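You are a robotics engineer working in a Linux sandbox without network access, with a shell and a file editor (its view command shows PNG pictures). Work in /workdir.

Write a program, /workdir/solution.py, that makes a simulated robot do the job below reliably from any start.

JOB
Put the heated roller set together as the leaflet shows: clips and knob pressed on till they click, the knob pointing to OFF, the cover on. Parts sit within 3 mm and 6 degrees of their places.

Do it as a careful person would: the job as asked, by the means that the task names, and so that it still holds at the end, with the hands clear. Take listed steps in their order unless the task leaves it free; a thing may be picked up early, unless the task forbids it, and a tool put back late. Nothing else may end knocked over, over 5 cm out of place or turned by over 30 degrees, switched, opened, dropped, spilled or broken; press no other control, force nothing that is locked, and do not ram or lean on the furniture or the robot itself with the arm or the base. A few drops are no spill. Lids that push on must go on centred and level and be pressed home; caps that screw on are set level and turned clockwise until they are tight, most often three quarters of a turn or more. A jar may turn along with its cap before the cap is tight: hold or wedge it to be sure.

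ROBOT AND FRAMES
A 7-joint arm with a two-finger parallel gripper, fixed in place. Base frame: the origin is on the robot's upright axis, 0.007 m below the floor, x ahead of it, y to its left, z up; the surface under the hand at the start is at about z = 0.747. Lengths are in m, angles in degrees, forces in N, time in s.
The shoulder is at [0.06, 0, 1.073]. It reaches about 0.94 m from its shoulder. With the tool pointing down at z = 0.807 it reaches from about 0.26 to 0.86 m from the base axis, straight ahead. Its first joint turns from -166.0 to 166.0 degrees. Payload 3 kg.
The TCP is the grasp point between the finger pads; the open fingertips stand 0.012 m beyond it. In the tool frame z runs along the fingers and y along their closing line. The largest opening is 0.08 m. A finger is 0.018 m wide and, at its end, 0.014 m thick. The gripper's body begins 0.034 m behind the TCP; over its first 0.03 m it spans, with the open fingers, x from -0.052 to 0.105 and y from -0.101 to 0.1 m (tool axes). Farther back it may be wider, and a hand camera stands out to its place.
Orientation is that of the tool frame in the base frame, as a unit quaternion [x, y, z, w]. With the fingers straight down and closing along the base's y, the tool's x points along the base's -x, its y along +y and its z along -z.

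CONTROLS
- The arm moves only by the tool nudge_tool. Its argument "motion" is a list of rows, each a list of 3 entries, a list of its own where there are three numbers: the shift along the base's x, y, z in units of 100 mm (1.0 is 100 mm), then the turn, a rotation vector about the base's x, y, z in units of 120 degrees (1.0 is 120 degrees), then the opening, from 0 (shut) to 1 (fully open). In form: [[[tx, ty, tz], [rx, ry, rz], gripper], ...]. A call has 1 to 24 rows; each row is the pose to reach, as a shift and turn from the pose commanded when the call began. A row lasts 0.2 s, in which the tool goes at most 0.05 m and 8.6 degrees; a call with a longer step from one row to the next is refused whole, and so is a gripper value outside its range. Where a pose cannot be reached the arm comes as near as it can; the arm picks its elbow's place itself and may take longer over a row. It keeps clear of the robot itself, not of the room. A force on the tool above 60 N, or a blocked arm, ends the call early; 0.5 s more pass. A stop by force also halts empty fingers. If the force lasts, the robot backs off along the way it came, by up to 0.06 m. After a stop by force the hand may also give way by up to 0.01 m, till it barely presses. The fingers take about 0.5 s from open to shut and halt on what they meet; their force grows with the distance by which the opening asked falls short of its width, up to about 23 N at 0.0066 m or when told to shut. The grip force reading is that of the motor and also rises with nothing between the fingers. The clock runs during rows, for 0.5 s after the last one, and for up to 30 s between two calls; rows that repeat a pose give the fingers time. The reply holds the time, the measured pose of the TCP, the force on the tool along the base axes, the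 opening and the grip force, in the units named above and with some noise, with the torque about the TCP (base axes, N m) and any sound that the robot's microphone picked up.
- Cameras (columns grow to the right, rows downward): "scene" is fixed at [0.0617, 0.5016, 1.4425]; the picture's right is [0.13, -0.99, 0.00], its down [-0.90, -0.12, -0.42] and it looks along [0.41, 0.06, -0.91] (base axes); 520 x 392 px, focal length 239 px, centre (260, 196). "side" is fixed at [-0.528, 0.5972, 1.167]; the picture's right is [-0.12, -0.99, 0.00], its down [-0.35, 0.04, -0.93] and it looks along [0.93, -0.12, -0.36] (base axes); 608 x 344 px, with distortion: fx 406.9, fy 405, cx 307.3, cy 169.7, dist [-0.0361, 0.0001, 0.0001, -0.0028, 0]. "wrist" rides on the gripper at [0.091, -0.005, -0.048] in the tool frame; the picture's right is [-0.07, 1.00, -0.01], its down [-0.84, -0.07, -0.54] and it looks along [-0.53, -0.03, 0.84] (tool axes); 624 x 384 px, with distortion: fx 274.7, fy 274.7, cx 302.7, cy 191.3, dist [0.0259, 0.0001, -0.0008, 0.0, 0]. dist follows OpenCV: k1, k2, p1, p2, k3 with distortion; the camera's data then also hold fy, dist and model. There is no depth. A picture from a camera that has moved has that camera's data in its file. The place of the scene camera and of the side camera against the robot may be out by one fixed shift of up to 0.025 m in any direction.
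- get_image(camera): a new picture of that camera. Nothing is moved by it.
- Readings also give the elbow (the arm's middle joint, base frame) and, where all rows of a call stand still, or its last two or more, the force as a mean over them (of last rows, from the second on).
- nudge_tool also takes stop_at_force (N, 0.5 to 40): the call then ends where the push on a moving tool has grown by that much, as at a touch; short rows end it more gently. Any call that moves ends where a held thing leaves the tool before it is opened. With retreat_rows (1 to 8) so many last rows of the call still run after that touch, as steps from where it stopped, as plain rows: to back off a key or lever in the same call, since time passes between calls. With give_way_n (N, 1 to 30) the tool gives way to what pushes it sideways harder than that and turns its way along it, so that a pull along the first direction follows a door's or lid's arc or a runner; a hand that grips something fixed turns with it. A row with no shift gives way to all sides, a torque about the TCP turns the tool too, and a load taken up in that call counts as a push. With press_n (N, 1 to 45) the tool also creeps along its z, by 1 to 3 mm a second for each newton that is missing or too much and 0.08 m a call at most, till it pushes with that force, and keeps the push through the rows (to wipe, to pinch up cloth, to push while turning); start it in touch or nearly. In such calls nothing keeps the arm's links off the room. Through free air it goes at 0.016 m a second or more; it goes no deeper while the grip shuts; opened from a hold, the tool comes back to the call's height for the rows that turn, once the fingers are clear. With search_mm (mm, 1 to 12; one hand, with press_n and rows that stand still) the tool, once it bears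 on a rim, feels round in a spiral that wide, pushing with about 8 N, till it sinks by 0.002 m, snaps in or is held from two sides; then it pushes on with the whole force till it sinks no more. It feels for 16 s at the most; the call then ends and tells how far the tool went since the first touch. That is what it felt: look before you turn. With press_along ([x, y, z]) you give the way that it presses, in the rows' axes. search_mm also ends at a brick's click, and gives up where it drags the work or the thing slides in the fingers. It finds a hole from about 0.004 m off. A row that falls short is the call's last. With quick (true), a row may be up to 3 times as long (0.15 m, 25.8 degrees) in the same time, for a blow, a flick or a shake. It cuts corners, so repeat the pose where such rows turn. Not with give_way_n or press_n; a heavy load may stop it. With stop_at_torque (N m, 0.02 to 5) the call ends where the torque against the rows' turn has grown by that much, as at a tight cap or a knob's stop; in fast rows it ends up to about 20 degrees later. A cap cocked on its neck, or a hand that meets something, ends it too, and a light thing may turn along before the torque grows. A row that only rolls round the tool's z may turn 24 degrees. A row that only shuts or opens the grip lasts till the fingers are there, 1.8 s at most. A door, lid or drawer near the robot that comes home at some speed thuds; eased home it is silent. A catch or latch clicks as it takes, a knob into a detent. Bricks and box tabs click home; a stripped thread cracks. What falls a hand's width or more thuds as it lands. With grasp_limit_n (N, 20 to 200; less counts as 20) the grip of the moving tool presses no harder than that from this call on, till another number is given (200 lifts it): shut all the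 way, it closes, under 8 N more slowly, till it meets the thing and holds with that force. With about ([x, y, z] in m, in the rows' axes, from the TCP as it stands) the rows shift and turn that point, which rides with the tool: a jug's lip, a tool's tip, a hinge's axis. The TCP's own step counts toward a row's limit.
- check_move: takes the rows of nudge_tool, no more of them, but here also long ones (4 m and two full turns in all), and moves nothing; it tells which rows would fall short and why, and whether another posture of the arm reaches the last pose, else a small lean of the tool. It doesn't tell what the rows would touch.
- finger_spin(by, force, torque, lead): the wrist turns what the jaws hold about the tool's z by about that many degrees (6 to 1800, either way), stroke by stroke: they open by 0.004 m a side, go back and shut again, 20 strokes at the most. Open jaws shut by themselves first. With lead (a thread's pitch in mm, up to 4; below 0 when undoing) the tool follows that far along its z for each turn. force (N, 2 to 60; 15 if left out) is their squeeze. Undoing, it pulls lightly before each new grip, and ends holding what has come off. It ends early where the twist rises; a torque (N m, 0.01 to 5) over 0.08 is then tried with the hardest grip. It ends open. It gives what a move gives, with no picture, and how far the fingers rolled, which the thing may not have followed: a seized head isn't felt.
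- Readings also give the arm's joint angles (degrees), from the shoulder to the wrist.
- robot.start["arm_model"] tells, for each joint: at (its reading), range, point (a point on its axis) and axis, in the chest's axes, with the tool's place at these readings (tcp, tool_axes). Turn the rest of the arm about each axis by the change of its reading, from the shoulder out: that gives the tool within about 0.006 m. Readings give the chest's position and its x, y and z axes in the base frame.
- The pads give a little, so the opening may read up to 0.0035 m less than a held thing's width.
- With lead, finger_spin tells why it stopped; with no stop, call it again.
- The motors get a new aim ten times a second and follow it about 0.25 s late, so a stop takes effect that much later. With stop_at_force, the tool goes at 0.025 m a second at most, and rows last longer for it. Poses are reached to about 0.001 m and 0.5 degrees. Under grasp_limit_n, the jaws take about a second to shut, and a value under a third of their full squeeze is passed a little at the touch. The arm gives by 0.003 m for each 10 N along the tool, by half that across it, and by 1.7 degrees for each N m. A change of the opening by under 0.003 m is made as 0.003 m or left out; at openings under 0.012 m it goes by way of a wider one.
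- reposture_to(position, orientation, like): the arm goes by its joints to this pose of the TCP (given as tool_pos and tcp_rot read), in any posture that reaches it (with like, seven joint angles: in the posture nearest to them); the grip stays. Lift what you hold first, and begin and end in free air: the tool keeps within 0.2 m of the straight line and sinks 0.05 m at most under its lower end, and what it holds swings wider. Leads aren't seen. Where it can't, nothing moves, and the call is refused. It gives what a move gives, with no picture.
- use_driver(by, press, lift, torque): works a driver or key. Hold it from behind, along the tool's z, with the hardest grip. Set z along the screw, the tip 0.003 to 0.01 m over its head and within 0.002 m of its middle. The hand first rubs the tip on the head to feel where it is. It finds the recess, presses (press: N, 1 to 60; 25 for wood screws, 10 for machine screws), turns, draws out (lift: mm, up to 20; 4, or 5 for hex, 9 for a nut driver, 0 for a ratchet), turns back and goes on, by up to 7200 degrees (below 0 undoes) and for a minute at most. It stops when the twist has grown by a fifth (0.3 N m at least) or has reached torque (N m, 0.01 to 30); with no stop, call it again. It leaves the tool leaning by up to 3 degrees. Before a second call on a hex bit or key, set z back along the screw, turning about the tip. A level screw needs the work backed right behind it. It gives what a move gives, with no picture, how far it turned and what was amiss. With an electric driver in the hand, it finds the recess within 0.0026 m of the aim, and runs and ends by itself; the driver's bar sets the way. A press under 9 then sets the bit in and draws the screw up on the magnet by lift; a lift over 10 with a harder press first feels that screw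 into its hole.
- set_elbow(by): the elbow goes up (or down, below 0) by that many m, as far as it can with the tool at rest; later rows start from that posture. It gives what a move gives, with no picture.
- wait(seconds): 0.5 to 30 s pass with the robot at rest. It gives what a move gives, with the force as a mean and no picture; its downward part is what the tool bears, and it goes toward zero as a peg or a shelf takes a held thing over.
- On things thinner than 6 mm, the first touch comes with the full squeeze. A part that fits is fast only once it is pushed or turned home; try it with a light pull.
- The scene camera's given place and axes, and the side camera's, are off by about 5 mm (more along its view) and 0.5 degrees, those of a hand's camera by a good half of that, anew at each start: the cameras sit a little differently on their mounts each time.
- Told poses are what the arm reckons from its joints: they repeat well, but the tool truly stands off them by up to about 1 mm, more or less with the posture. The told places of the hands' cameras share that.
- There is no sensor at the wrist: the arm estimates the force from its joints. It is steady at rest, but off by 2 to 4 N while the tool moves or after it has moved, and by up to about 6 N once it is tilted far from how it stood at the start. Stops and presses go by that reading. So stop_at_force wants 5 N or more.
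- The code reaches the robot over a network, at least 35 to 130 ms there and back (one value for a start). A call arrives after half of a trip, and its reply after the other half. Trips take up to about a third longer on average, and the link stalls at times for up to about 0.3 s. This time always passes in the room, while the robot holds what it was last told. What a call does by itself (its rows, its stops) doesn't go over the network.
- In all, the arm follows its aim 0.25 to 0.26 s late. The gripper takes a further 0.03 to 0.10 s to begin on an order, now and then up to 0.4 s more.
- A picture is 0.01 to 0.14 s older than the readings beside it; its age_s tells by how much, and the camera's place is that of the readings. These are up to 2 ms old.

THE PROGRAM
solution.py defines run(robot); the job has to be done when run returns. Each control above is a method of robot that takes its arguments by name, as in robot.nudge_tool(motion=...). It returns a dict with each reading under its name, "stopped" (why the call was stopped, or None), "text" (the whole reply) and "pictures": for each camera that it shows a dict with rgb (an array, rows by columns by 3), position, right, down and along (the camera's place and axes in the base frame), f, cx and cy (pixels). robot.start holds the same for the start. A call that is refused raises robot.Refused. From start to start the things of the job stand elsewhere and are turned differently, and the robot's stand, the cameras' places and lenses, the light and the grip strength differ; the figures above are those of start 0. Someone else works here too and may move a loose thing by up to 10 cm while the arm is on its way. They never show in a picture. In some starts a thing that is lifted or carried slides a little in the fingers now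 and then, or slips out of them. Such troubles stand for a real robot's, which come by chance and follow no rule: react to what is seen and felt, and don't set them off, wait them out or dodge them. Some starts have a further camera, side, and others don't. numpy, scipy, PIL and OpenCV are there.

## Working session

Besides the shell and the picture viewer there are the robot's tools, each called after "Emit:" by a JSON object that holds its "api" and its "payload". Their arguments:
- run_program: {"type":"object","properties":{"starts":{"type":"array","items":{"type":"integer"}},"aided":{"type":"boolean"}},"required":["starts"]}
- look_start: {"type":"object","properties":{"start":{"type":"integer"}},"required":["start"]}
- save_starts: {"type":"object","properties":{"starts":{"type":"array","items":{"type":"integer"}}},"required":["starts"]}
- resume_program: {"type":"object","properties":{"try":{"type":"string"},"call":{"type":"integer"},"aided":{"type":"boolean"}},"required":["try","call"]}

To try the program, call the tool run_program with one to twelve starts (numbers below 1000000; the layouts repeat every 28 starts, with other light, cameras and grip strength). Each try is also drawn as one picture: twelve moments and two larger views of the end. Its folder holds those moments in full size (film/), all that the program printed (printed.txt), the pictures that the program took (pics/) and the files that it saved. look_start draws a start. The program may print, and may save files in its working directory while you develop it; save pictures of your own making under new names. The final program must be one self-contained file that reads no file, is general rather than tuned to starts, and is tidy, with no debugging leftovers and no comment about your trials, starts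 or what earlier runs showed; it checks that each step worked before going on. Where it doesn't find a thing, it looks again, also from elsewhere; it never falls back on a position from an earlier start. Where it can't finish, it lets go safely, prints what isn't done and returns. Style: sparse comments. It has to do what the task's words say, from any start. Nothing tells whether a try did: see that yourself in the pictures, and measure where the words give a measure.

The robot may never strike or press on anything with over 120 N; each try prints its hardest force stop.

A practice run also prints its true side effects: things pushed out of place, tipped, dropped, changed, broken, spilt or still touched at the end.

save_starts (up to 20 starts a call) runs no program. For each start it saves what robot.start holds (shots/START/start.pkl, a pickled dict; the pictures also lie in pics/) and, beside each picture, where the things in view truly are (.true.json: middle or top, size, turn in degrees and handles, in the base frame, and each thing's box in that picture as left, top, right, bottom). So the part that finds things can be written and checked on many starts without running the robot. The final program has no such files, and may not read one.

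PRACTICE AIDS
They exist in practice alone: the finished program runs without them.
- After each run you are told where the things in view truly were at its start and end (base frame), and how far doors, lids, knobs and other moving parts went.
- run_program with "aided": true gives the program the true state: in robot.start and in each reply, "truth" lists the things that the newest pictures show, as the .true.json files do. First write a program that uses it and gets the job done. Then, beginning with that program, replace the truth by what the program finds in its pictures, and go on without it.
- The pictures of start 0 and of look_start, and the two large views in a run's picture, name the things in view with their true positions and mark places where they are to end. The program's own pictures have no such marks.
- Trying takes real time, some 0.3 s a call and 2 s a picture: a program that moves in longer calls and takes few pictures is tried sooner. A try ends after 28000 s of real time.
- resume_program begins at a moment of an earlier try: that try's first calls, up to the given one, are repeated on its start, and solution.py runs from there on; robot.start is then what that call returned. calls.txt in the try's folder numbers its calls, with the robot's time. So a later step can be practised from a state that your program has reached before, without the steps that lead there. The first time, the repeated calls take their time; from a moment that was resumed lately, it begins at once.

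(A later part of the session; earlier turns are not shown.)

```bash
cd /workdir/dev; cat src/60_plan.py
```

```text
# ---------------------------------------------------------------- planning

CRUISE = 0.118
INNER_RADIUS = 0.68
GRIP_DEPTH = {CLIP: -4.0, KNOB: -3.0, COVER: 2.0}
LYING_GRIP = {CLIP: 18.0, KNOB: 13.0}
TIPPING_PITCH = -55.0
LEANS = [8, -8, 15, -15, 22, -22]


def lowest(pose, gap, held=None):
    return min(hand_at(pose, gap)[:, 2].min(), held.carried(pose.p, pose.R).bottom if held else 9.0)


def at_level(pose, z):
    return Pose(at_height(pose.p, z), pose.yaw, pose.pitch)


def ranked(options):
    return sorted((o for o in options if o[0] < np.inf), key=first)


def squared(body, normal=Y):
    """A body as it ends up against flat faces with this normal. Between the pads it is centred too."""
    inside = normal @ body.R
    if body.shape.is_round:
        inside = inside * ([0, 0, 1] if abs(inside[2]) > 0.7 else [1, 1, 0])
    else:
        inside = inside * (np.abs(inside) == np.abs(inside).max())
    return body.moved(-normal * (body.middle @ normal), swing(body.R @ unit(inside), normal))


def grips(body):
    """Points to grip a body at, each with the tool's yaw, the width between the pads and the grip's skew."""
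    shape, axis = body.shape, body.R[:, 2]
    if abs(axis[2]) < 0.7:
        point = body.world(Z * LYING_GRIP.get(shape, 45.0) * MM)
        ways = [(point, heading(axis) + a) for a in (0, 180)] + [(body.middle, heading(axis) + a) for a in (90, 270)]
    else:
        depth = GRIP_DEPTH.get(shape, 6.0) if axis[2] > 0 else 15.0
        point = body.middle + np.sign(axis[2]) * axis * (body.size[2] / 2 - depth * MM)
        step = 15 if shape.is_round else 90 if shape is COVER else 180
        ways = [(point, heading(body.R[:, 0]) + a) for a in range(0, 360, step)]
    if shape is COVER:
        handle = 2 * shape.solids[0].half * body.scale
        return [(p, yaw + skew, handle[1 - k % 2], abs(skew))
                for k, (p, yaw) in enumerate(ways) for skew in ((0, 13, -13) if k % 2 else (0, 25, -25))]
    return [(p, yaw + skew, 2 * body.extent(toward(yaw + 90)), abs(skew))
            for p, yaw in ways for skew in ((0,) if body.spins else (0, 15, -15, 30, -30))]


def bringing(held, goal, spin):
    """The tool pose that stands a held body upright at a goal, turned by `spin` against it."""
    pitch = np.degrees(np.arctan2(-held.R[0, 2], -held.R[2, 2]))
    yaw = heading(goal.R[:, 0]) + spin - heading(Pose(goal.p, 0, pitch).R @ held.R[:, 0])
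    return Pose(goal.p - Pose(goal.p, yaw, pitch).R @ held.p, yaw, pitch)


Pick = collections.namedtuple("Pick", "cost pose opening width skew")


class Planner:
    """Chooses poses that are in reach and clear of everything. Options are tuples that begin with a cost."""

    def __init__(self, scene):
        self.scene, self.failed, self.used = scene, [], []

    def cost(self, pose, gap, bodies):
        if not pose.reachable:
            return np.inf
        room = min(clearance(pose.shifted(Z * up), gap, bodies, self.scene.ground) for up in (0, 0.03)) / MM
        stretch = max(0, norm(pose.wrist() - SHOULDER) - 0.69) / MM
        return np.inf if room < 1 else 25 / room + abs(pose.twist - 20) / 70 + abs(pose.pitch) / 6 + stretch / 5

    def picks(self, body, far=False):
        """The ways to take a body. The tool may lean to reach farther or to pass what stands beside it."""
        bodies, options = self.scene.bodies(body) + [body], []
        for point, yaw, width, skew in grips(body):
            outward = np.cos(np.radians(yaw - azimuth(point)))
            leans = [0] + [26, 30] * bool(body.tilt > 45)
            if body.shape is KNOB or not body.spins or abs(outward) > 0.8 and (far or radius(point) > 0.75):
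                leans += LEANS + [np.sign(outward) * lean for lean in (28, 34, 41, 46) if radius(point) > 0.78]
            for pitch in leans:
                pose = Pose(point - 0.00012 * pitch * toward(yaw) * (body.tilt < 45), yaw, pitch)
                pose = pose.shifted(Z * max(0, body.bottom + 0.002 - lowest(pose, width)))
                if pose.p[2] > min(body.top + 0.006, point[2] + 0.014):
                    continue
                tried = sum(norm(q.p - pose.p) < 0.01 and abs(q.yaw - pose.yaw) < 25 for q in self.failed)
                for spare in (0.016, 0.009, 0.005):
                    opening = min(0.08, width + spare + 0.0003 * skew)
                    cost = self.cost(pose, opening, bodies)
                    options.append(Pick(cost + 3 * tried + skew / 3, pose, opening, width, skew))
                    if cost < 7 + abs(pitch) / 6:
                        break
        return ranked(options)

    def seatings(self, held, width, goal, others, chosen=None):
        """Options of cost, pose and spin that put a held body on its seat. A spin once chosen is favoured."""
        spins = range(0, 360, 360 if held.shape is KNOB else 15 if held.shape.is_round else 180)
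        return ranked((self.cost(pose, width + 0.004, others) - 10 * (spin == chosen), pose, spin)
                      for spin in spins for pose in [bringing(held, goal, spin)] if abs(pose.pitch) < 25)

    def pressings(self, goal, yaw):
        """Options of cost and pose in which the shut fingertips touch the top of a seated part."""
        others, options = [b for b in self.scene.bodies() if norm(b.p - goal.p) > 0.001], []
        for spin, pitch in itertools.product(range(0, 360, 15 if goal.shape.is_round else 180), [0] + LEANS):
            pose = Pose(at_height(goal.p, goal.top), heading(goal.R[:, 0]) + spin, pitch)
            pose = pose.shifted(pose.R @ [-0.007 * np.sign(pitch), 0, -0.012])
            options.append((self.cost(pose, 0, others) + abs(pose.yaw - yaw) / 40, pose))
        return ranked(options)

    def lowered(self, pose, held, width):
        bottom = min(held.carried(pose.p, pose.R).bottom, lowest(pose, width) - 0.002)
        return pose.shifted(Z * (self.scene.ground.height - bottom))

    def is_free(self, pose, held, width):
        down, others = held.carried(pose.p, pose.R), self.scene.bodies()
        room = min(b.distance(at_height(down.middle, down.bottom)[None])[0] for b in others) - norm(down.size[:2]) / 2
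        return room > 0 and self.cost(pose, width + 0.014, others) < np.inf

    def level_pitch(self, held):
        """The pitch nearest to straight down at which the held body would rest flat."""
        pitch = np.degrees(np.arctan2(-held.R[0, 2], -held.R[2, 2]))
        return (pitch + 47) % 90 - 47

    def spots(self, body, goal, others):
        """Free places on the table, in easy reach and on the way to the goal, the best first."""
        ground = self.scene.ground
        points = ground.grid[::3, ::3].reshape(-1, 3)
        points = points[(np.abs(radius(points) - 0.56) < 0.19) & (ground.margin(points) > 0.04)]
        size = norm(body.size[:2]) / 2
        edge = ground.margin(points) - size
        room = np.min([b.distance(points) for b in others], 0) - size
        cost = (0.3 / np.clip(room, 0.01, 0.13) + 0.3 / np.clip(edge, 0.01, 0.1) + 5 * norm(points - body.p)
                + 3 * norm(points - goal.p) + 3 * (self.scene.base.distance((points + body.p) / 2) < 0.01)
                + 25 * np.maximum(np.abs(radius(points) - 0.5) - 0.07, 0))
        order = np.argsort(cost)
        return points[order[(room[order] > 0.01) & (edge[order] > -0.01)]]

    def handiness(self, body, goal, others):
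        """The cost of leaving a body like this: a lying one must be fit to be tipped up, the knob turned right."""
        axis = body.R[:, 2]
        if abs(axis[2]) > 0.7:
            return 5 * (1 - body.R[:, 0] @ goal.R[:, 0]) * (body.shape is KNOB)
        if axis @ toward(azimuth(body.p)) > -0.5:
            return np.inf
        return self.cost(Pose(body.middle + Z * 0.005, heading(-axis), 22), 0.05, others) - 5

    def rests(self, body, held, width, pitch, goal, others):
        """Options of cost and pose that set a held body down on the table with the tool at this pitch."""
        options = []
        for rank, spot in enumerate(self.spots(body, goal, others)[:80]):
            used = sum(norm((p - spot)[:2]) < 0.05 for p in self.used) * (pitch != TIPPING_PITCH)
            for twist in (0, -20, 20) if pitch == TIPPING_PITCH else range(-90, 181, 30):
                pose = self.lowered(Pose(spot, azimuth(spot) + twist, pitch), held, width)
                cost = self.handiness(held.carried(pose.p, pose.R), goal, others) + 0.3 * rank + 3 * used
                if cost < np.inf:
                    options.append((cost + self.cost(pose, width + 0.016, others), pose))
            if sum(o[0] < 8 + abs(pitch) / 6 for o in options) >= 6:
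                break
        return ranked(options)

    def transfers(self, body, goal):
        """Yields a pick, a put and the put's pitch, which is None for a put on the goal.

        The goal comes first, then tipping a lying part up, then just moving it to an easier place."""
        picks, others = self.picks(body, radius(goal.p) > 0.75), self.scene.bodies(body)
        direct = [o for o in picks if body.shape is goal.shape and body.tilt < 10 and not o.skew
                  and o.cost < picks[0].cost + 8]
        if body.shape in ROLLERS.values():
            direct = {o.pose.pitch: o for o in reversed(direct)}.values()
        pairs = [(o.cost + cost, o, put) for o in direct
                 for cost, put, _ in self.seatings(body.within(o.pose.p, o.pose.R), o.width, goal, others)[:1]]
        for _, pick, put in ranked(pairs)[:10]:
            yield pick, put, None
        tipping = [o for o in picks if body.tilt > 45 and o.pose.pitch >= 20 and not o.skew and o.cost < picks[0].cost + 12
                   and (body.tilt > 135 or body.R[:, 2] @ toward(o.pose.yaw) < -0.7)]
        for pick, pitch in [(o, TIPPING_PITCH) for o in tipping[:4]] + [(o, o.pose.pitch) for o in picks[:10]]:
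            held = body.within(pick.pose.p, pick.pose.R)
            for _, put in self.rests(body, held, pick.width, pitch, goal, others)[:2]:
                yield pick, put, pitch

    def in_reach(self, goal):
        """Whether a part can be held on its seat without leaning far."""
        return radius(goal.p) < 0.76 or any(abs(o.pose.pitch) < 20 and not o.skew and o.cost < 17 for o in self.picks(goal))

    def draws(self):
        """Shifts that bring the base nearer, each after its cost and before the loose parts in its way."""
        scene, options = self.scene, []
        for angle in spread(40, 10):
            shift = -0.044 * toward(azimuth(scene.base.p) + angle)
            base = scene.base.moved(shift)
            blocking = [b for b in scene.loose if base.distance(b.middle + CUBE * b.size / 2 @ b.R.T).min() < 0.004]
            if scene.ground.margin(base.p) > 0.08:
                options.append((len(blocking) + abs(angle) / 50, shift, blocking))
        return ranked(options)

    def above(self, pose, held=None):
        """The pose raised until the hand and its load pass over everything."""
        level = max([self.scene.ground.height + CRUISE] + [b.top + 0.018 for b in self.scene.bodies()])
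        return pose.shifted(Z * max(0, level - lowest(pose, 0.04, held)))

    def inward(self, pose, held):
        """The pose drawn in to easy reach. A load stays well over the table."""
        ground = self.scene.ground
        places = ground.grid[(radius(ground.grid) < INNER_RADIUS) & (ground.margins > 0.07)]
        if held and len(places):
            return pose.shifted(at_height(places[np.argmin(norm(places - pose.p))] - pose.p, 0))
        return pose.shifted(toward(azimuth(pose.p)) * min(0, INNER_RADIUS - radius(pose.p)))

    def route(self, start, goal, held=None):
        """Up, over and along to above the goal. Long ways and turns keep away from the back of the table."""
        ends = [self.above(start, held), self.above(goal, held)]
        if norm(ends[1].p[:2] - ends[0].p[:2]) < 0.12 and abs(goal.yaw - start.yaw) < 30:
            return ends
        a, b = (self.inward(q, held) for q in ends)
        middle = (a.p + b.p) / 2
        middle += toward(azimuth(middle)) * max(0, 0.38 - radius(middle))
        middle = Pose(middle, (a.yaw + b.yaw) / 2, np.median([a.pitch, 0, b.pitch]))
        return [ends[0], a, self.above(middle, held), b, ends[1]]
```

```bash
cd /workdir/dev; cat src/70_job.py; cat wrap.py ed.py
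```

```text
# ---------------------------------------------------------------- the job

STEPS = ([(ROLLERS[colour], [(x, y, DECK_TOP) for c, x, y in POSTS if c == colour]) for colour in ("pink", "blue", "yellow")]
         + [(CLIP, [(x, y, BODY_TOP) for x, y in BAYS]), (KNOB, [(*SHAFT, COLLAR_TOP)]), (COVER, [(0, 26, BODY_TOP)])])
ENTRY = {CLIP: RAIL_TOP, KNOB: SHAFT_TOP, COVER: DECK_TOP + 62}


class Unfinished(Exception):
    """The job cannot go on."""


class Setback(Exception):
    """A transfer failed and has to be planned anew."""


def overview(base, offset=0.0):
    """Poses on a near and a far arc from which the wrist camera sees the whole table."""
    return [Pose(SHOULDER + r * toward(angle), angle + 3 * offset, -10)
            for r, angles in ((0.38, (-36, 0, 36)), (0.6, (42, 22, 2, -18, -36)))
            for angle in azimuth(base.p) + offset + np.array(angles)]


def around(point, floor):
    """Poses from which the wrist camera sees a place from several sides."""
    centre = at_height(SHOULDER + np.clip(radius(point), 0.36, INNER_RADIUS) * toward(azimuth(point)), floor + 0.2)
    return [Pose(centre, azimuth(point) + twist, -10) for twist in (0, -80, 80, 165)]


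class Job:
    def __init__(self, robot):
        self.robot, self.arm = robot, Arm(robot)
        self.scene = self.planner = None
        self.width = 0.0
        self.to_do = {shape.name: len(places) for shape, places in STEPS}

    def first_sight(self):
        arm = self.arm
        facing = azimuth(arm.p)
        for turned in (None, 0, 25, -25, 50, -50):
            if turned is not None:
                arm.move(Pose(SHOULDER + 0.4 * toward(facing + turned), facing + turned, -5))
            base = (find_base(arm.view(), 0.74, 0.97)
                    or find_base(View(self.robot.get_image(camera="scene")["pictures"]["scene"]), 0.74, 0.97))
            if base:
                return base
        raise Unfinished("the base was not found")

    def view_from(self, pose):
        self.arm.move(pose)
        return self.arm.view()

    def survey(self):
        """Finds the base, calibrates the wrist camera on it and finds the loose parts."""
        arm = self.arm
        for _ in range(3):
            arm.opening = 0.08
            base = self.first_sight()
            views = [self.view_from(pose) for pose in overview(base)]
            high = sorted(views, key=lambda v: -len(Outline(v, base).uv))[:4]
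            base = find_base(high[0], 0.74, 0.97) or base
            base, arm.mount, quality = calibrate(high, base)
            note('coarse', base, base.scale, arm.mount, quality)  #D
            if quality < 0.5:
                continue
            facing, close = azimuth(base.p), []
            centre = base.p + Z * 0.155 - toward(facing) * max(0, radius(base.p) - 0.66)
            for yaw, pitch, back in ((150, -15, 0), (75, 0, 0.04), (-75, -15, 0), (0, -25, 0), (0, 15, 0.08)):
                close.append(self.view_from(Pose(centre - back * toward(facing + yaw), facing + yaw, pitch)))
            base, arm.mount, quality = calibrate(close + high[:3], base)
            note('fine', base, base.scale, arm.mount, quality)  #D
            if quality > 0.5:
                break
            arm.move(Pose(SHOULDER + 0.5 * toward(facing), facing))
        else:
            raise Unfinished("the base could not be measured")
        for view in views:
            view.remount(arm.mount)
        self.scene = Scene(base, Ground(views, base))
        self.planner = Planner(self.scene)
        for any_way in (False, True):
            self.scene.search(views, any_way)
            self.scene.ground.explain(self.scene.loose)

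    def move(self, *goals, **options):
        """Moves the arm and makes sure that a held part is still in the fingers."""
        arm, scene = self.arm, self.scene
        arrived = arm.move(*goals, **options)
        if scene.held and arm.stopped:
            arm.nudge(0 * Z)
        if scene.held and arm.gap < min(0.008, self.width - 0.006):
            scene.held, scene.last_lost = None, arm.p
            raise Setback("a part slipped out of the fingers")
        return arrived

    def travel(self, goal):
        """Goes to above a pose, with the fingers wide open if they are empty."""
        arm, held = self.arm, self.scene.held
        for _ in range(3):
            clear = self.planner.above(arm.pose, held)
            if clear.p[2] > arm.p[2] + 0.005 and not self.move(clear, step=0.02):
                continue
            if not held:
                arm.opening = 0.08
            if self.move(*self.planner.route(arm.pose, goal, held)[1:], step=0.028 if held else 0.045):
                return
        raise Setback("the arm did not get through")

    def look(self, doubt=False):
        """Takes a picture and brings the scene up to date with it."""
        scene, view = self.scene, self.arm.view()
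        if scene.held:
            scene.follow_held(view, doubt)
        if not scene.follow_base(view):
            back = self.arm.pose
            self.relocate_base()
            self.travel(back)
        for body in list(scene.loose):
            scene.replace(body, scene.follow(view, body))
        scene.search([view], any_way=True)
        keep(view, scene)  #D
        return view

    def relocate_base(self):
        scene = self.scene
        for pose in sorted(overview(scene.base), key=lambda q: norm(q.p - scene.base.p)):
            self.travel(pose)
            view = self.arm.view()
            base = find_base(view, scene.ground.height, scene.base.scale)
            if base:
                ray = unit(base.p - view.eye)
                scene.base = base.moved(ray * (scene.ground.height - base.p[2]) / ray[2])
            if scene.follow_base(view) and evidence([view], scene.base, ()):
                return
        raise Unfinished("the base was lost from sight")

    def find_missing(self, shape):
        """Looks where a part was last known, and over the whole table if no part of this shape is left."""
        scene = self.scene
        poses = around(scene.last_lost, scene.ground.height) if scene.last_lost is not None else []
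        if not scene.nearest(shape, self.arm.p):
            poses += overview(scene.base, 9) + overview(scene.base, -9)
        for pose in poses:
            if scene.missing():
                self.travel(pose)
                self.look()
        scene.last_lost = None

    def plan(self, bodies, goal):
        """The first of these bodies that can be taken, with its pick and the pitch to set it down at."""
        route = self.planner.route
        for body in bodies:
            for pick, put, pitch in self.planner.transfers(body, goal):
                held = body.within(pick.pose.p, pick.pose.R)
                if self.arm.can_reach(route(self.arm.pose, pick.pose) + [pick.pose] + route(pick.pose, put, held) + [put]):
                    note('plan', body.shape.name, body, pick.pose, round((pick.opening - pick.width) / MM), pick.skew, round(pick.cost), put, pitch)  #D
                    return body, pick, pitch
                note('out of reach', pick.pose, put)  #D
        self.travel(around(bodies[0].p, self.scene.ground.height)[0])
        self.look()
        raise Setback("there is no safe way to take it")

    def grasp(self, body, pick):
        """Comes down on a body and shuts the fingers on it."""
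        arm, scene, pose = self.arm, self.scene, pick.pose
        if clearance(pose, pick.opening, scene.bodies(body), scene.ground) < 0.0005:
            raise Setback("something is in the way")
        arm.opening, self.width = pick.opening, pick.width
        if self.move(pose.shifted(Z * 0.035), step=0.02) and self.move(pose, step=0.005, stop_at_force=8):
            arm.grip(0)
            note('gripped', round((arm.gap - self.width) / MM, 1), (arm.p - pose.p) / MM, arm.force)  #D
            if -0.005 < arm.gap - pick.width < 0.003 + 0.0004 * pick.skew:
                return
            arm.grip(pick.opening)
        self.planner.failed.append(pose)
        raise Setback("the part could not be gripped")

    def pick_up(self, body, pick):
        arm, scene, pose = self.arm, self.scene, pick.pose
        self.travel(pose)
        self.look()
        seen = next(iter(scene.nearest(body.shape, body.middle)), None)
        turned = rotvec(seen.R @ body.R.T) if seen and not (body.spins and seen.spins) else 0 * Z
        if not seen or norm(seen.middle - body.middle) > 0.006 or norm(turned) > 10:
            raise Setback("the part is not where it was")
        pose = Pose(seen.middle + turn(turned) @ (pose.p - body.middle), pose.yaw + turned[2], pose.pitch)
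        self.grasp(seen, pick._replace(pose=pose))
        scene.replace(seen, None)
        scene.held = squared(seen.within(arm.p, arm.R))

    def release(self, spare):
        arm, scene = self.arm, self.scene
        body, scene.held = scene.held.carried(arm.p, arm.R), None
        arm.grip(max(self.width, arm.gap) + spare)
        return body

    def set_down(self, pitch, goal):
        """Puts the held part on a free place of the table."""
        arm, scene, planner = self.arm, self.scene, self.planner
        for _ in range(3):
            options = planner.rests(scene.held.carried(arm.p, arm.R), scene.held, self.width, pitch, goal, scene.bodies())
            pose = next((q for _, q in options[:12] if arm.can_reach(planner.route(arm.pose, q, scene.held) + [q])), None)
            if not pose:
                pitch = 0.0
                continue
            self.travel(pose)
            self.look()
            if planner.is_free(pose, scene.held, self.width):
                break
        else:
            raise Unfinished("there is no free place on the table")
        pose = planner.lowered(pose, scene.held, self.width)
        planner.used.append(pose.p)
        if self.move(pose.shifted(Z * 0.02), step=0.02):
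            self.move(pose, step=0.004, stop_at_force=8)
        scene.loose.append(resting(squared(self.release(0.014), Z), scene.ground.height))

    def insert(self, seat):
        """Lowers the held part onto its seat and lets go. False if it would not go on."""
        arm, scene = self.arm, self.scene
        lead = ENTRY.get(seat.shape, POST_TOP) * MM * seat.scale - seat.p[2]
        spin, misses = None, 0
        for _ in range(12):
            options = self.planner.seatings(scene.held, self.width, scene.on_base(seat), scene.bodies(), spin)
            if not options or misses > 3:
                return False
            _, pose, spin = options[0]
            hover = pose.shifted(Z * (lead + 0.008))
            if norm((hover.p - arm.p)[:2]) > 0.015 or abs(hover.yaw - arm.pose.yaw) > 10:
                self.travel(hover)
            elif norm(hover.p - arm.p) > 0.003:
                self.move(at_level(hover, arm.p[2]), hover, step=0.02)
            else:
                self.move(hover)
                if self.lower(pose, lead, seat.shape, feel=misses > 0):
                    self.release(0.004)
                    scene.mounted.append(seat)
                    return True
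                misses += 1
                self.move(at_level(arm.pose, hover.p[2]), step=0.01)
            self.look(doubt=misses > 0)
        return False

    def lower(self, pose, lead, shape, feel):
        """Lowers the held part to a pose and tells whether it went on far enough to be let go."""
        arm = self.arm
        enough = {CLIP: 0.006, KNOB: 0.0045, COVER: 0.0025}.get(shape, 0.02)
        for _ in range(3):
            before = arm.p[2]
            self.move(pose.shifted(Z * -0.0005), step=0.004, stop_at_force=12)
            left = arm.p[2] - pose.p[2]
            note('lowered', (arm.p - pose.p) / MM, arm.force)  #D
            if left < 0.003 or before - arm.p[2] < 0.002 or left > lead - 0.003:
                break
            pose = at_level(arm.pose, pose.p[2])
        if left > enough and feel:
            arm.nudge(0 * Z, 0 * Z, press_n=8, search_mm=4)
            left = arm.p[2] - pose.p[2]
            note('felt', (arm.p - pose.p) / MM, arm.force, arm.stopped)  #D
        return left < enough

    def press_home(self, seat):
        """Presses a part on its seat with the shut fingertips."""
        arm, scene = self.arm, self.scene
        goal = scene.on_base(seat)
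        options = self.planner.pressings(goal, arm.pose.yaw)
        pose = next((q for _, q in options[:10] if arm.can_reach([self.planner.above(q), q.shifted(Z * -0.02)])), None)
        if not pose:
            raise Setback("there is no safe way to press it")
        self.travel(pose)
        arm.grip(0)
        if self.move(pose.shifted(Z * 0.02), step=0.02):
            self.move(pose.shifted(Z * -0.002), step=0.003, stop_at_force=8)
        note('touch', pose, (arm.p - pose.p) / MM, arm.force)  #D
        if arm.p[2] > pose.p[2] + 0.006:
            raise Setback("it stands too high to be pressed")
        arm.press(54)

    def confirm(self, seat):
        """Looks at a seat, if need be from several sides. A part that is not seen there counts as missing."""
        scene = self.scene
        for pose in [self.arm.pose] + around(scene.on_base(seat).p, scene.ground.height):
            self.travel(pose)
            if scene.seated(self.look(), seat):
                return
        scene.mounted.remove(seat)
        scene.last_lost = scene.on_base(seat).p
        raise Setback("the part is not on its seat")

    def transfer(self, bodies, seat):
        """Brings one of these bodies onto the seat, or else to a better place on the table."""
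        body, pick, pitch = self.plan(bodies, self.scene.on_base(seat))
        self.pick_up(body, pick)
        if pitch is not None:
            self.set_down(pitch, self.scene.on_base(seat))
        elif not self.insert(seat):
            raise Setback("the part would not go on")

    def draw_base(self, seat):
        """Slides the base a little nearer by its middle post, or first takes a part out of its way."""
        arm, scene, planner = self.arm, self.scene, self.planner
        for _, shift, blocking in planner.draws()[:1]:
            if blocking:
                return self.transfer(blocking, seat)
            middle = Body(POST, np.array([0, -2, DECK_TOP]) * MM * scene.base.scale, EYE, scene.base.scale)
            middle = next((m for m in scene.mounted if norm(m.p - middle.p) < 0.001), middle)
            handle = scene.on_base(middle)
            for pick in planner.picks(handle)[:1]:
                self.travel(pick.pose)
                self.look()
                if norm(scene.on_base(middle).p - handle.p) < 0.003:
                    self.grasp(handle, pick)
                    start = arm.p
                    self.move(pick.pose.shifted(shift), step=0.004, stop_at_force=30)
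                    note('drawn', (arm.p - start) / MM, arm.force)  #D
                    scene.base = scene.base.moved(at_height(arm.p - start, 0))
                    arm.grip(pick.opening)
                    self.travel(arm.pose)
                    self.look()
                return
        raise Unfinished("the base is out of reach")

    def fetch(self, seat):
        """Takes the next step toward filling a seat. If no such part can be taken, its neighbours make room."""
        scene = self.scene
        self.find_missing(seat.shape)
        goal = scene.on_base(seat)
        parts = scene.nearest(seat.shape, self.arm.p, goal.p)
        if not parts:
            raise Unfinished(f"no {seat.shape.name} was found")
        if not self.planner.in_reach(goal):
            return self.draw_base(seat)
        beside = ranked((b.distance(parts[0].middle[None])[0] - b.top, b) for b in scene.loose if b not in parts)
        return self.transfer(parts + [b for _, b in beside[:2]], seat)

    def mount(self, seat):
        arm, scene = self.arm, self.scene
        clicks, trouble = arm.clicks, "it was moved too often"
        self.planner.used.clear()
        for _ in range(20):
            try:
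                if scene.held:
                    self.set_down(self.planner.level_pitch(scene.held), scene.on_base(seat))
                if seat not in scene.mounted:
                    clicks = arm.clicks
                    self.fetch(seat)
                if seat in scene.mounted:
                    self.confirm(seat)
                    if seat.shape not in (CLIP, KNOB) or arm.clicks > clicks:
                        return
                    self.press_home(seat)
                    trouble = "it did not click"
            except Setback as setback:
                trouble = setback
                note('SETBACK', seat.shape.name, setback)  #D
        raise Unfinished(f"the {seat.shape.name} could not be put on: {trouble}")

    def assemble(self):
        self.survey()
        base = self.scene.base
        for shape, places in STEPS:
            seats = [Body(shape, np.array(place) * MM * base.scale, EYE, base.scale) for place in places]
            for seat in sorted(seats, key=lambda s: -radius(self.scene.on_base(s).p)):
                self.mount(seat)
                self.to_do[shape.name] -= 1

    def withdraw(self):
        """Lets go of whatever is still held and takes the hand clear."""
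        arm, scene = self.arm, self.scene
        with contextlib.suppress(Setback, Unfinished):
            if scene and scene.held:
                self.set_down(self.planner.level_pitch(scene.held), scene.base)
        with contextlib.suppress(Setback):
            if scene:
                self.travel(Pose(SHOULDER + 0.45 * toward(azimuth(arm.p)), azimuth(arm.p)))


def run(robot):
    job = Job(robot)
    try:
        job.assemble()
        print("The roller set is put together.")
    except (Unfinished, robot.Refused) as trouble:
        left = ", ".join(f"{count} x {name}" for name, count in job.to_do.items() if count)
        print(f"Stopped because {trouble}. Not put on: {left}.")
    job.withdraw()


# ---- dev wrapper
import pickle, time, re, traceback
LOG, NOTES, KEPT = [], [], []
def _fmt(x):
    if isinstance(x, Body): return 'B(%.4f %.4f %.4f t%.0f y%.0f)' % (*x.middle, x.tilt, heading(x.R[:, 0]))
    if isinstance(x, Pose): return 'P(r%.2f az%.0f z%.3f tw%.0f p%.0f)' % (radius(x.p), azimuth(x.p), x.p[2], x.twist, x.pitch)
    if isinstance(x, np.ndarray): return '[' + ' '.join(('%.1f' if np.abs(x).max() > .02 and len(x) < 6 else '%.3f') % v for v in x) + ']'
    if isinstance(x, (float, np.floating)): return '%.3g' % x
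    return str(x)
def note(*a): NOTES.append('%d ' % len(LOG) + ' '.join(map(_fmt, a)))
def sound(t): return ' '.join(l for l in t.split('\n') if re.search('click|thud|sound|crack', l))[:100]
def keep(view, scene): KEPT.append((len(LOG), view.eye, view.axes, [(b.shape.name, b.p, b.R, b.scale) for b in scene.bodies(view=view)], bool(scene.held)))
class _Proxy:
    def __init__(s, r): s.r, s.start, s.Refused = r, r.start, r.Refused
    def __getattr__(s, n):
        def f(**k):
            try: out = getattr(s.r, n)(**k)
            except s.r.Refused as e: note('REFUSED', n, e); raise
            LOG.append((n, k, {**out, 'pictures': {c: {**p, 'rgb': cv2.imencode('.png', p['rgb'])[1]} for c, p in out.get('pictures', {}).items()}}))
            if out.get('heard'): note('HEARD', out['heard'])
            return out
        return f
_run = run
def run(robot):
    t0 = time.time(); c0 = time.process_time()
    try: _run(_Proxy(robot))
    except Exception: print(traceback.format_exc()[-900:])
    note('real %.0f cpu %.0f' % (time.time() - t0, time.process_time() - c0))
    open('notes.txt', 'w').write('\n'.join(NOTES) + '\n')
    pickle.dump((robot.start, LOG, KEPT), open('log.pkl', 'wb'))
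def sub(f,a,b,cnt=1):
    import glob; f=glob.glob(f'/workdir/dev/src/{f}*')[0]
    s=open(f).read(); assert a in s,(f,a); open(f,'w').write(s.replace(a,b,cnt))
def block(f,a,b,new):
    import glob; f=glob.glob(f'/workdir/dev/src/{f}*')[0]
    s=open(f).read(); i=s.index(a); j=s.index(b,i) if b else len(s); open(f,'w').write(s[:i]+new+s[j:])
```

```bash
cd /workdir/dev; cat ds.py show.py tdet.py tplan.py; ls /workdir /workdir/dev; nproc; df -h /workdir | tail -1
```

```text
from common import *
import glob as _g
from scipy.spatial import ConvexHull
exec(''.join(open(f).read() for f in sorted(_g.glob('/workdir/dev/src/*.py'))))
STARTS=[2,3,5,6,10,11,13,19,20,24,27,31]
def data(s,kinds,run=7):
    L=pickle.load(open(f'/workdir/runs/{run:03d}_start{s}/log.pkl','rb'))
    return [View(r['pictures']['wrist'],(np.array(r['pose']['tool_pos']),Rotation.from_quat(r['pose']['tcp_rot']).as_matrix()),r['pose']['finger_gap']) for n,r in L if n in kinds]
def tbase(s,shape):
    t=[t for t in truth(s) if 'base' in t['name']][0]
    c=[t for t in truth(s) if 'cover' in t['name']][0]
    return Body(shape,t['centre'][:2]+[t['foot_top_z'][0]],turn(Z*t['yaw']),(t['size'][0]+t['size'][1]+c['size'][0])/(.260+.188+.2456))
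def overlay(view,bodies,others=(),zoom=3,half=None,centre=None,size=None):
    im=(255*(view.rgb/255)**.7).astype(np.uint8)
    if half is None: M=np.array([[zoom,0,0],[0,zoom,0.]]); sz=(int(im.shape[1]*zoom),int(im.shape[0]*zoom))
    else:
        c=view.project(bodies[0].middle if centre is None else centre); zoom=size/2/half
        M=np.array([[-zoom,0,size/2+c[0]*zoom],[0,-zoom,size/2+c[1]*zoom]]); sz=(size,size)
    im=cv2.warpAffine(im,M,sz,flags=cv2.INTER_CUBIC)
    for b in bodies:
        o=Outline(view,b,[q for q in list(bodies)+list(others) if q is not b])
        if len(o.uv)==0: continue
        off,w=o.match(2.)
        for uv,d,k in zip(o.uv@M[:,:2].T+M[:,2],off,w):
            cv2.circle(im,(int(uv[0]*16),int(uv[1]*16)),12,(0,255,0) if abs(d)<1.2 and k>.3 else (255,0,0),-1,cv2.LINE_AA,4)
    return im
def sview(s,cam='wrist'):
    st=load(s); p=st['pictures'].get(cam)
    if p is None: return None
    return View(p,(np.array(st['tool_pos']),Rotation.from_quat(st['tcp_rot']).as_matrix()),st['finger_gap']) if cam=='wrist' else View(p)
def tbodies(s):
    b=tbase(s,BASE); out=[b]
    for t in truth(s):
        n=t['name']; R=turn(Z*t['yaw']); c=np.array(t['centre'])
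        if 'base' in n: continue
        if 'clip' in n: R=R@turn(X*90); out.append(Body(CLIP,c-R@Z*.017*b.scale,R,b.scale))
        else: out.append(Body(KNOB if 'knob' in n else COVER if 'cover' in n else ROLLERS[n.split()[0]],at_height(c,b.p[2]),R,b.scale))
    return out
def pixrays(v):
    h,w=v.rgb.shape[:2]; uv=np.stack(np.meshgrid(np.arange(w),np.arange(h)),-1).reshape(-1,1,2).astype(float)
    K=np.array([[v.focal[0],0,v.centre[0]],[0,v.focal[1],v.centre[1]],[0,0,1]])
    xy=cv2.undistortPoints(uv,K,v.dist)[:,0]
    return unit(np.c_[xy,np.ones(len(xy))]@v.axes.T)
def note(*a): pass
SH={s.name:s for s in [BASE,*PARTS]}
class Run:
    def __init__(s,name):
        s.dir=glob.glob(f'/workdir/runs/{name}')[0]; s.start,s.log,s.kept=pickle.load(open(s.dir+'/log.pkl','rb'))
    def pose(s,n):
        for k in range(n-1,-1,-1):
            if 'tool_pos' in s.log[k][2]: return s.log[k][2]
        return s.start
    def view(s,n):
        "n = call number (1-based) of a get_image"
        (c,p),=s.log[n-1][2]['pictures'].items(); p={**p,'rgb':cv2.imdecode(p['rgb'],1)}; r=s.pose(n)
        if c!='wrist': return View(p)
        v=View(p,(np.array(r['tool_pos']),Rotation.from_quat(r['tcp_rot']).as_matrix()),r['finger_gap']); v.bodies=[]
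        for k in s.kept:
            if k[0]==n: v.eye,v.axes=k[1:3]; v.bodies=[Body(SH[a],*b) for a,*b in k[3]]; v.held=k[4]
        return v
    def pics(s): return [k+1 for k,l in enumerate(s.log) if l[0]=='get_image']
    def truth(s,n,name=''): return [t for t in s.log[n-1][2].get('truth',[]) if name in t['name']]
def survey_of(r):
    "overview views (remounted), base"
    K=r.kept[0]; v=r.view(K[0]); R=v.tool[1]
    mount=np.r_[(v.eye-v.told[0])@R, rotvec(v.axes@v.told[1].T)@R]
    V=[r.view(n) for n in r.pics() if n<K[0]]; V=[w for w in V if w.tool][-13:]
    for w in V: w.remount(mount)
    return V[:8],V[8:],v.bodies[0]
from ds import *
import sys
r=Run(sys.argv[1]); ims=[]
for a in sys.argv[2:]:
    n=max(k for k in r.pics() if k<=int(a.rstrip('r'))); v=r.view(n)
    im=np.ascontiguousarray(overlay(v,[] if a[-1]=='r' else v.bodies,zoom=1.1)[::-1,::-1]); cv2.putText(im,str(n),(5,20),0,.7,(255,255,0),2); ims.append(im)
save('a.png',grid(ims,2))
from ds import *
import ds,time,sys
from multiprocessing import Pool
cal=pickle.load(open('cal.pkl','rb'))
def one(job):
    if isinstance(job,int):
        s=job; V=data(s,['survey']); [v.remount(cal[s][3]) for v in V]; base=Body(BASE,*cal[s][:3]); T=[(t.shape.name,t.middle) for t in tbodies(s)]
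    else:
        r=Run(job); V,C,base=survey_of(r); s=int(job.split('start')[1]); T=[(t.shape.name,t.middle) for t in tbodies(s%28)]
    t0=time.time(); N=[]; ds.note=lambda *a:N.append(a)
    sc=Scene(base,Ground(V,base)); sc.search(V,False); m=len(sc.missing()); sc.ground.explain(sc.loose); sc.search(V,True); out=[]
    for b in sc.loose:
        d=min(norm((c-b.middle)[:2]) for n,c in T if n==b.shape.name)
        if d>.004: out.append((b.shape.name,round(d*1e3)))
    lo={}
    for a in N: lo[a[1][:4]]=min(lo.get(a[1][:4],9),round(float(a[2]),2))
    print(job,m,{k.name:v for k,v in sc.missing().items()},out,list(lo.values()),round(time.time()-t0,1))
if __name__=='__main__':
    Pool(2).map(one,(STARTS if '7' in sys.argv[1:] else [])+[os.path.basename(d) for a in sys.argv[1:] for d in sorted(glob.glob(f'/workdir/runs/{a}_*'))],1)
from ds import *
import sys,time
LP=pickle.load(open('leafpose.pkl','rb'))
def fake(s):
    T=tbodies(s); T=[T[0]]+[resting(t,T[0].p[2]) for t in T[1:]]; x=LP[s]; g=Ground.__new__(Ground); g.height=T[0].p[2]
    G=at_height(SHOULDER,g.height)+lattice(g.SPAN,g.CELL); g.grid=G.reshape(round(len(G)**.5),-1,3)
    f=toward(np.degrees(x[2])); e=np.cross(f,Z); Q=g.grid-[x[0],x[1],0]; P=np.array([t.p for t in T])-[x[0],x[1],0]
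    g.bare=(Q@f>min((P@f).min()-.05,-.5))&(Q@f<.14)&(np.abs(Q@e)<.72)&~((Q@f>0)&(np.abs(Q@e)<x[4]/2+.5*(Q@f)))
    g.explain(T); sc=Scene(T[0],g); sc.loose=T[1:]; return sc
def one(s):
    sc=fake(s); pl=Planner(sc); out=[]; t0=time.time(); at=sc.base.p; n=0
    for shape,places in STEPS:
        for seat in sorted([Body(shape,np.array(p)*MM*sc.base.scale,EYE,sc.base.scale) for p in places],key=lambda q:-radius(sc.on_base(q).p)):
            pl.used.clear()
            for k in range(6):
                goal=sc.on_base(seat); tgt=goal
                parts=sc.nearest(shape,at,goal.p); C=parts+[b for _,b in ranked((b.distance(parts[0].middle[None])[0]-b.top,b) for b in sc.loose if b not in parts)[:2]]
                if not pl.in_reach(goal):
                    c,shift,bl=pl.draws()[0]
                    if not bl: sc.base=sc.base.moved(shift); out.append('DRAW'); continue
                    C=bl; out.append('unblock')
                body,o=next(((b,o) for b in C for o in pl.transfers(b,tgt)),(0,0))
                if not o: out.append('FAIL '+shape.name); break
                pick,put,pitch=o; sc.replace(body,None); held=squared(body.within(pick.pose.p,pick.pose.R)); at=put.p; n+=1
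                c2=pl.cost(put,pick.width+.004,sc.bodies())
                if pick.cost>12 or c2>14+(pitch==-55)*6 or pitch not in (None,-55) and (body.shape is not CLIP or pitch or pick.skew) or pitch is None and abs(put.pitch)>1: out.append('%s %s p%d c%.0f/%.0f%s'%(body.shape.name[:4],'seat' if pitch is None else 'tip' if pitch==-55 else 'move',pick.pose.pitch,pick.cost,c2,' skew%d'%pick.skew if pick.skew else ''))
                if pitch is None:
                    sc.mounted.append(seat)
                    if shape in (CLIP,KNOB):
                        q=pl.pressings(goal,put.yaw)
                        if not q or q[0][1].pitch: out.append('press %s'%(q and q[0][1].pitch))
                    break
                pl.used.append(put.p); sc.loose.append(resting(squared(held.carried(put.p,put.R),Z),sc.ground.height))
            else: out.append('LOOP '+shape.name)
    print(s,n,'; '.join(out),'%.0fs'%(time.time()-t0),flush=True)
if __name__=='__main__':
    from multiprocessing import Pool
    Pool(2).map(one,[int(a) for a in sys.argv[1:]] or range(28),1)
/workdir:
__pycache__
dev
pics
runs
shots
solution.py
start0
tmp

/workdir/dev:
baseP.json
build.sh
cal.pkl
calall.py
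col.pkl
col2.pkl
colstat.py
common.py
ds.py
ed.py
fitbase.py
fitheld.py
fitparts.py
leafH.pkl
leafchk.py
leafpose.pkl
leafpose.py
show.py
slides.py
src
src_012
t.py
t2.py
tdet.py
tplan.py
wrap.py
x1.py
xlib.py
2
/dev/vda        252G  3.0G   79G   4% /
```

```bash
cd /workdir/dev; cp -r src src_013; for s in 8 20; do echo == $s; grep -n -A45 'plan cover' ../runs/013_start$s/notes.txt | head -48 | cut -c1-200; done
```

```text
== 8
189:481 plan cover B(0.8620 0.2931 0.7798 t0 y161) P(r0.85 az20 z0.826 tw-39 p28) 9 0 18 P(r0.75 az12 z0.826 tw30 p28) 28
190-483 lost cover 1.26 0.26 B(0.8620 0.2931 0.7798 t0 y161)
191-483 SETBACK cover the part is not where it was
192-485 found cover 2.37 B(0.8603 0.2959 0.7798 t0 y161)
193:486 plan cover B(0.8603 0.2959 0.7798 t0 y161) P(r0.85 az20 z0.826 tw-40 p22) 9 0 18 P(r0.69 az44 z0.857 tw89 p22) None
194-488 lost cover 1.3 0.29 B(0.8603 0.2959 0.7798 t0 y161)
195-488 SETBACK cover the part is not where it was
196-490 found cover 2.36 B(0.8606 0.2957 0.7798 t0 y161)
197:491 plan cover B(0.8606 0.2957 0.7798 t0 y161) P(r0.85 az20 z0.826 tw-40 p22) 9 0 18 P(r0.69 az44 z0.857 tw89 p22) None
198-493 lost cover 1.32 0.27 B(0.8606 0.2957 0.7798 t0 y161)
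199-493 SETBACK cover the part is not where it was
200-495 found cover 2.38 B(0.8609 0.2961 0.7798 t0 y161)
201:496 plan cover B(0.8609 0.2961 0.7798 t0 y161) P(r0.85 az20 z0.826 tw-40 p28) 9 0 18 P(r0.75 az12 z0.826 tw30 p28) 28
202-498 lost cover 1.27 0.29 B(0.8609 0.2961 0.7798 t0 y161)
203-498 SETBACK cover the part is not where it was
204-500 found cover 2.37 B(0.8608 0.2961 0.7798 t0 y161)
205:501 plan cover B(0.8608 0.2961 0.7798 t0 y161) P(r0.85 az20 z0.826 tw-40 p28) 9 0 18 P(r0.75 az12 z0.826 tw30 p28) 28
206-503 lost cover 1.23 0.25 B(0.8608 0.2961 0.7798 t0 y161)
207-503 SETBACK cover the part is not where it was
208-505 found cover 2.37 B(0.8608 0.2959 0.7798 t0 y161)
209:506 plan cover B(0.8608 0.2959 0.7798 t0 y161) P(r0.85 az20 z0.826 tw-40 p28) 9 0 18 P(r0.75 az12 z0.826 tw30 p28) 28
210-508 lost cover 1.26 0.31 B(0.8608 0.2959 0.7798 t0 y161)
211-508 SETBACK cover the part is not where it was
212-510 found cover 2.37 B(0.8605 0.2958 0.7798 t0 y161)
213:511 plan cover B(0.8605 0.2958 0.7798 t0 y161) P(r0.85 az20 z0.826 tw-40 p22) 9 0 18 P(r0.70 az44 z0.857 tw89 p22) None
214-513 lost cover 1.31 0.26 B(0.8605 0.2958 0.7798 t0 y161)
215-513 SETBACK cover the part is not where it was
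216-515 found cover 2.37 B(0.8607 0.2958 0.7798 t0 y161)
217:516 plan cover B(0.8607 0.2958 0.7798 t0 y161) P(r0.85 az20 z0.826 tw-40 p28) 9 0 18 P(r0.75 az12 z0.826 tw30 p28) 28
218-518 lost cover 1.27 0.29 B(0.8607 0.2958 0.7798 t0 y161)
219-518 SETBACK cover the part is not where it was
220-520 found cover 2.36 B(0.8602 0.2958 0.7798 t0 y161)
221:521 plan cover B(0.8602 0.2958 0.7798 t0 y161) P(r0.85 az20 z0.826 tw-40 p22) 9 0 18 P(r0.69 az44 z0.857 tw89 p22) None
222-523 lost cover 1.33 0.27 B(0.8602 0.2958 0.7798 t0 y161)
223-523 SETBACK cover the part is not where it was
224-525 found cover 2.38 B(0.8608 0.2961 0.7798 t0 y161)
225:526 plan cover B(0.8608 0.2961 0.7798 t0 y161) P(r0.85 az20 z0.826 tw-40 p28) 9 0 18 P(r0.75 az12 z0.826 tw30 p28) 28
226-528 lost cover 1.25 0.27 B(0.8608 0.2961 0.7798 t0 y161)
227-528 SETBACK cover the part is not where it was
228-530 found cover 2.39 B(0.8608 0.2959 0.7798 t0 y161)
229:531 plan cover B(0.8608 0.2959 0.7798 t0 y161) P(r0.85 az20 z0.826 tw-40 p28) 9 0 18 P(r0.75 az12 z0.826 tw30 p28) 28
230-533 lost cover 1.26 0.31 B(0.8608 0.2959 0.7798 t0 y161)
231-533 SETBACK cover the part is not where it was
232-535 found cover 2.36 B(0.8608 0.2959 0.7798 t0 y161)
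233:536 plan cover B(0.8608 0.2959 0.7798 t0 y161) P(r0.85 az20 z0.826 tw-40 p28) 9 0 18 P(r0.75 az12 z0.826 tw30 p28) 28
234-538 lost cover 1.23 0.27 B(0.8608 0.2959 0.7798 t0 y161)
235-538 SETBACK cover the part is not where it was
236-540 found cover 2.37 B(0.8604 0.2956 0.7798 t0 y161)
== 20
177:442 plan cover B(0.5807 -0.3762 0.7884 t0 y154) P(r0.64 az-36 z0.833 tw9 p0) 16 0 5 P(r0.56 az-13 z0.863 tw3 p0) None
178-445 lost cover 1.31 0.29 B(0.5807 -0.3762 0.7884 t0 y154)
179-445 SETBACK cover the part is not where it was
180-447 found cover 2.17 B(0.5771 -0.3758 0.7884 t0 y154)
181:448 plan cover B(0.5771 -0.3758 0.7884 t0 y154) P(r0.64 az-36 z0.833 tw10 p0) 16 0 5 P(r0.56 az-13 z0.863 tw3 p0) None
182-450 lost cover 1.24 0.28 B(0.5771 -0.3758 0.7884 t0 y154)
183-450 SETBACK cover the part is not where it was
184-452 found cover 2.27 B(0.5775 -0.3755 0.7884 t0 y153)
185:453 plan cover B(0.5775 -0.3755 0.7884 t0 y153) P(r0.64 az-36 z0.833 tw9 p0) 16 0 5 P(r0.56 az-13 z0.863 tw3 p-0) None
186-455 lost cover 1.27 0.27 B(0.5775 -0.3755 0.7884 t0 y153)
187-455 SETBACK cover the part is not where it was
188-457 found cover 2.2 B(0.5779 -0.3755 0.7884 t0 y153)
189:458 plan cover B(0.5779 -0.3755 0.7884 t0 y153) P(r0.64 az-36 z0.833 tw9 p0) 16 0 5 P(r0.56 az-13 z0.863 tw3 p-0) None
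190-460 lost cover 1.25 0.34 B(0.5779 -0.3755 0.7884 t0 y153)
191-460 SETBACK cover the part is not where it was
192-462 found cover 2.21 B(0.5774 -0.3759 0.7884 t0 y153)
193:463 plan cover B(0.5774 -0.3759 0.7884 t0 y153) P(r0.64 az-36 z0.833 tw9 p0) 16 0 5 P(r0.56 az-13 z0.863 tw3 p0) None
194-465 lost cover 1.28 0.28 B(0.5774 -0.3759 0.7884 t0 y153)
195-465 SETBACK cover the part is not where it was
196-467 found cover 2.21 B(0.5792 -0.3746 0.7884 t0 y153)
197:468 plan cover B(0.5792 -0.3746 0.7884 t0 y153) P(r0.64 az-36 z0.833 tw9 p0) 16 0 5 P(r0.56 az-13 z0.863 tw3 p0) None
198-470 lost cover 1.29 0.27 B(0.5792 -0.3746 0.7884 t0 y153)
199-470 SETBACK cover the part is not where it was
200-472 found cover 2.14 B(0.5766 -0.3758 0.7884 t0 y153)
201:473 plan cover B(0.5766 -0.3758 0.7884 t0 y153) P(r0.64 az-36 z0.833 tw9 p0) 16 0 5 P(r0.56 az-13 z0.863 tw3 p0) None
202-475 lost cover 1.31 0.29 B(0.5766 -0.3758 0.7884 t0 y153)
203-475 SETBACK cover the part is not where it was
204-477 found cover 2.22 B(0.5775 -0.3757 0.7884 t0 y154)
205:478 plan cover B(0.5775 -0.3757 0.7884 t0 y154) P(r0.64 az-36 z0.833 tw10 p0) 16 0 5 P(r0.56 az-13 z0.863 tw3 p0) None
206-480 lost cover 1.24 0.28 B(0.5775 -0.3757 0.7884 t0 y154)
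207-480 SETBACK cover the part is not where it was
208-482 found cover 2.2 B(0.5782 -0.3757 0.7884 t0 y154)
209:483 plan cover B(0.5782 -0.3757 0.7884 t0 y154) P(r0.64 az-36 z0.833 tw10 p0) 16 0 5 P(r0.56 az-13 z0.863 tw3 p0) None
210-485 lost cover 1.23 0.25 B(0.5782 -0.3757 0.7884 t0 y154)
211-485 SETBACK cover the part is not where it was
212-487 found cover 2.3 B(0.5778 -0.3755 0.7884 t0 y153)
213:488 plan cover B(0.5778 -0.3755 0.7884 t0 y153) P(r0.64 az-36 z0.833 tw9 p0) 16 0 5 P(r0.56 az-13 z0.863 tw3 p-0) None
214-490 lost cover 1.29 0.29 B(0.5778 -0.3755 0.7884 t0 y153)
215-490 SETBACK cover the part is not where it was
216-492 found cover 2.2 B(0.5775 -0.3754 0.7884 t0 y153)
217:493 plan cover B(0.5775 -0.3754 0.7884 t0 y153) P(r0.64 az-36 z0.833 tw9 p0) 16 0 5 P(r0.56 az-13 z0.863 tw3 p-0) None
218-495 lost cover 1.25 0.27 B(0.5775 -0.3754 0.7884 t0 y153)
219-495 SETBACK cover the part is not where it was
220-497 found cover 2.08 B(0.5768 -0.3745 0.7884 t0 y153)
221:498 plan cover B(0.5768 -0.3745 0.7884 t0 y153) P(r0.64 az-36 z0.833 tw9 p0) 16 0 5 P(r0.56 az-13 z0.863 tw3 p-0) None
222-500 lost cover 1.28 0.28 B(0.5768 -0.3745 0.7884 t0 y153)
223-500 SETBACK cover the part is not where it was
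224-502 found cover 2.13 B(0.5793 -0.3754 0.7884 t0 y154)
```

```bash
cd /workdir/dev; cat common.py
```

```text
import os; os.environ["OPENBLAS_NUM_THREADS"]="1"
import pickle, json, numpy as np, cv2, os, glob
def load(s):
    return pickle.load(open(f'/workdir/shots/{s}/start.pkl','rb'))
def truth(s):
    out=[]
    for c in ('scene','wrist','side'):
        p=f'/workdir/shots/{s}/pics/000_{c}.true.json'
        if os.path.exists(p):
            for t in json.load(open(p))['things']:
                if not any(o['name']==t['name'] and o['centre']==t['centre'] for o in out): out.append(t)
    return out
def save(name,img): cv2.imwrite('/workdir/tmp/'+name,np.ascontiguousarray(img[...,::-1]) if img.ndim==3 else img)
def grid(ims,n):
    h=max(i.shape[0] for i in ims); w=max(i.shape[1] for i in ims)
    rows=(len(ims)+n-1)//n
    o=np.zeros((rows*h,n*w,3),np.uint8)
    for k,i in enumerate(ims):
        if i.ndim==2: i=np.dstack([i]*3)
        o[k//n*h:k//n*h+i.shape[0],k%n*w:k%n*w+i.shape[1]]=i
    return o
def proj(p,X):
    X=np.asarray(X,float)-p['position']
    z=X@p['along']; x=X@p['right']/z; y=X@p['down']/z
    k=p.get('dist',np.zeros(5)); r=x*x+y*y; f=1+k[0]*r+k[1]*r*r+k[4]*r**3
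    xd=x*f+2*k[2]*x*y+k[3]*(r+2*x*x); yd=y*f+k[2]*(r+2*y*y)+2*k[3]*x*y
    return np.stack([xd*p['f']+p['cx'],yd*p.get('fy',p['f'])+p['cy']],-1)
def crop(p,X,half,size,gamma=.7,flip=True):
    u,v=proj(p,X); s=size/(2*half)*(-1 if flip else 1)
    M=np.array([[s,0,size/2-u*s],[0,s,size/2-v*s]])
    o=cv2.warpAffine(p['rgb'],M,(size,size),flags=cv2.INTER_CUBIC)
    return (255*(o/255.)**gamma).astype(np.uint8)
def log(run):
    d=glob.glob(f'/workdir/runs/{run:03d}_*')[0]
    return pickle.load(open(d+'/log.pkl','rb'))
def ray(p,uv):
    K=np.array([[p['f'],0,p['cx']],[0,p.get('fy',p['f']),p['cy']],[0,0,1]])
    x,y=cv2.undistortPoints(np.array([[uv]],float),K,np.array(p.get('dist',np.zeros(5))))[0,0]
    d=p['along']+x*p['right']+y*p['down']; return d/np.linalg.norm(d)
def tri(ps,uvs):
    A=np.zeros((3,3));b=np.zeros(3)
    for p,uv in zip(ps,uvs):
        if uv is None: continue
        d=ray(p,uv); M=np.eye(3)-np.outer(d,d); A+=M;b+=M@p['position']
    return np.linalg.solve(A,b)
np.set_printoptions(precision=3,suppress=True,linewidth=200)
```

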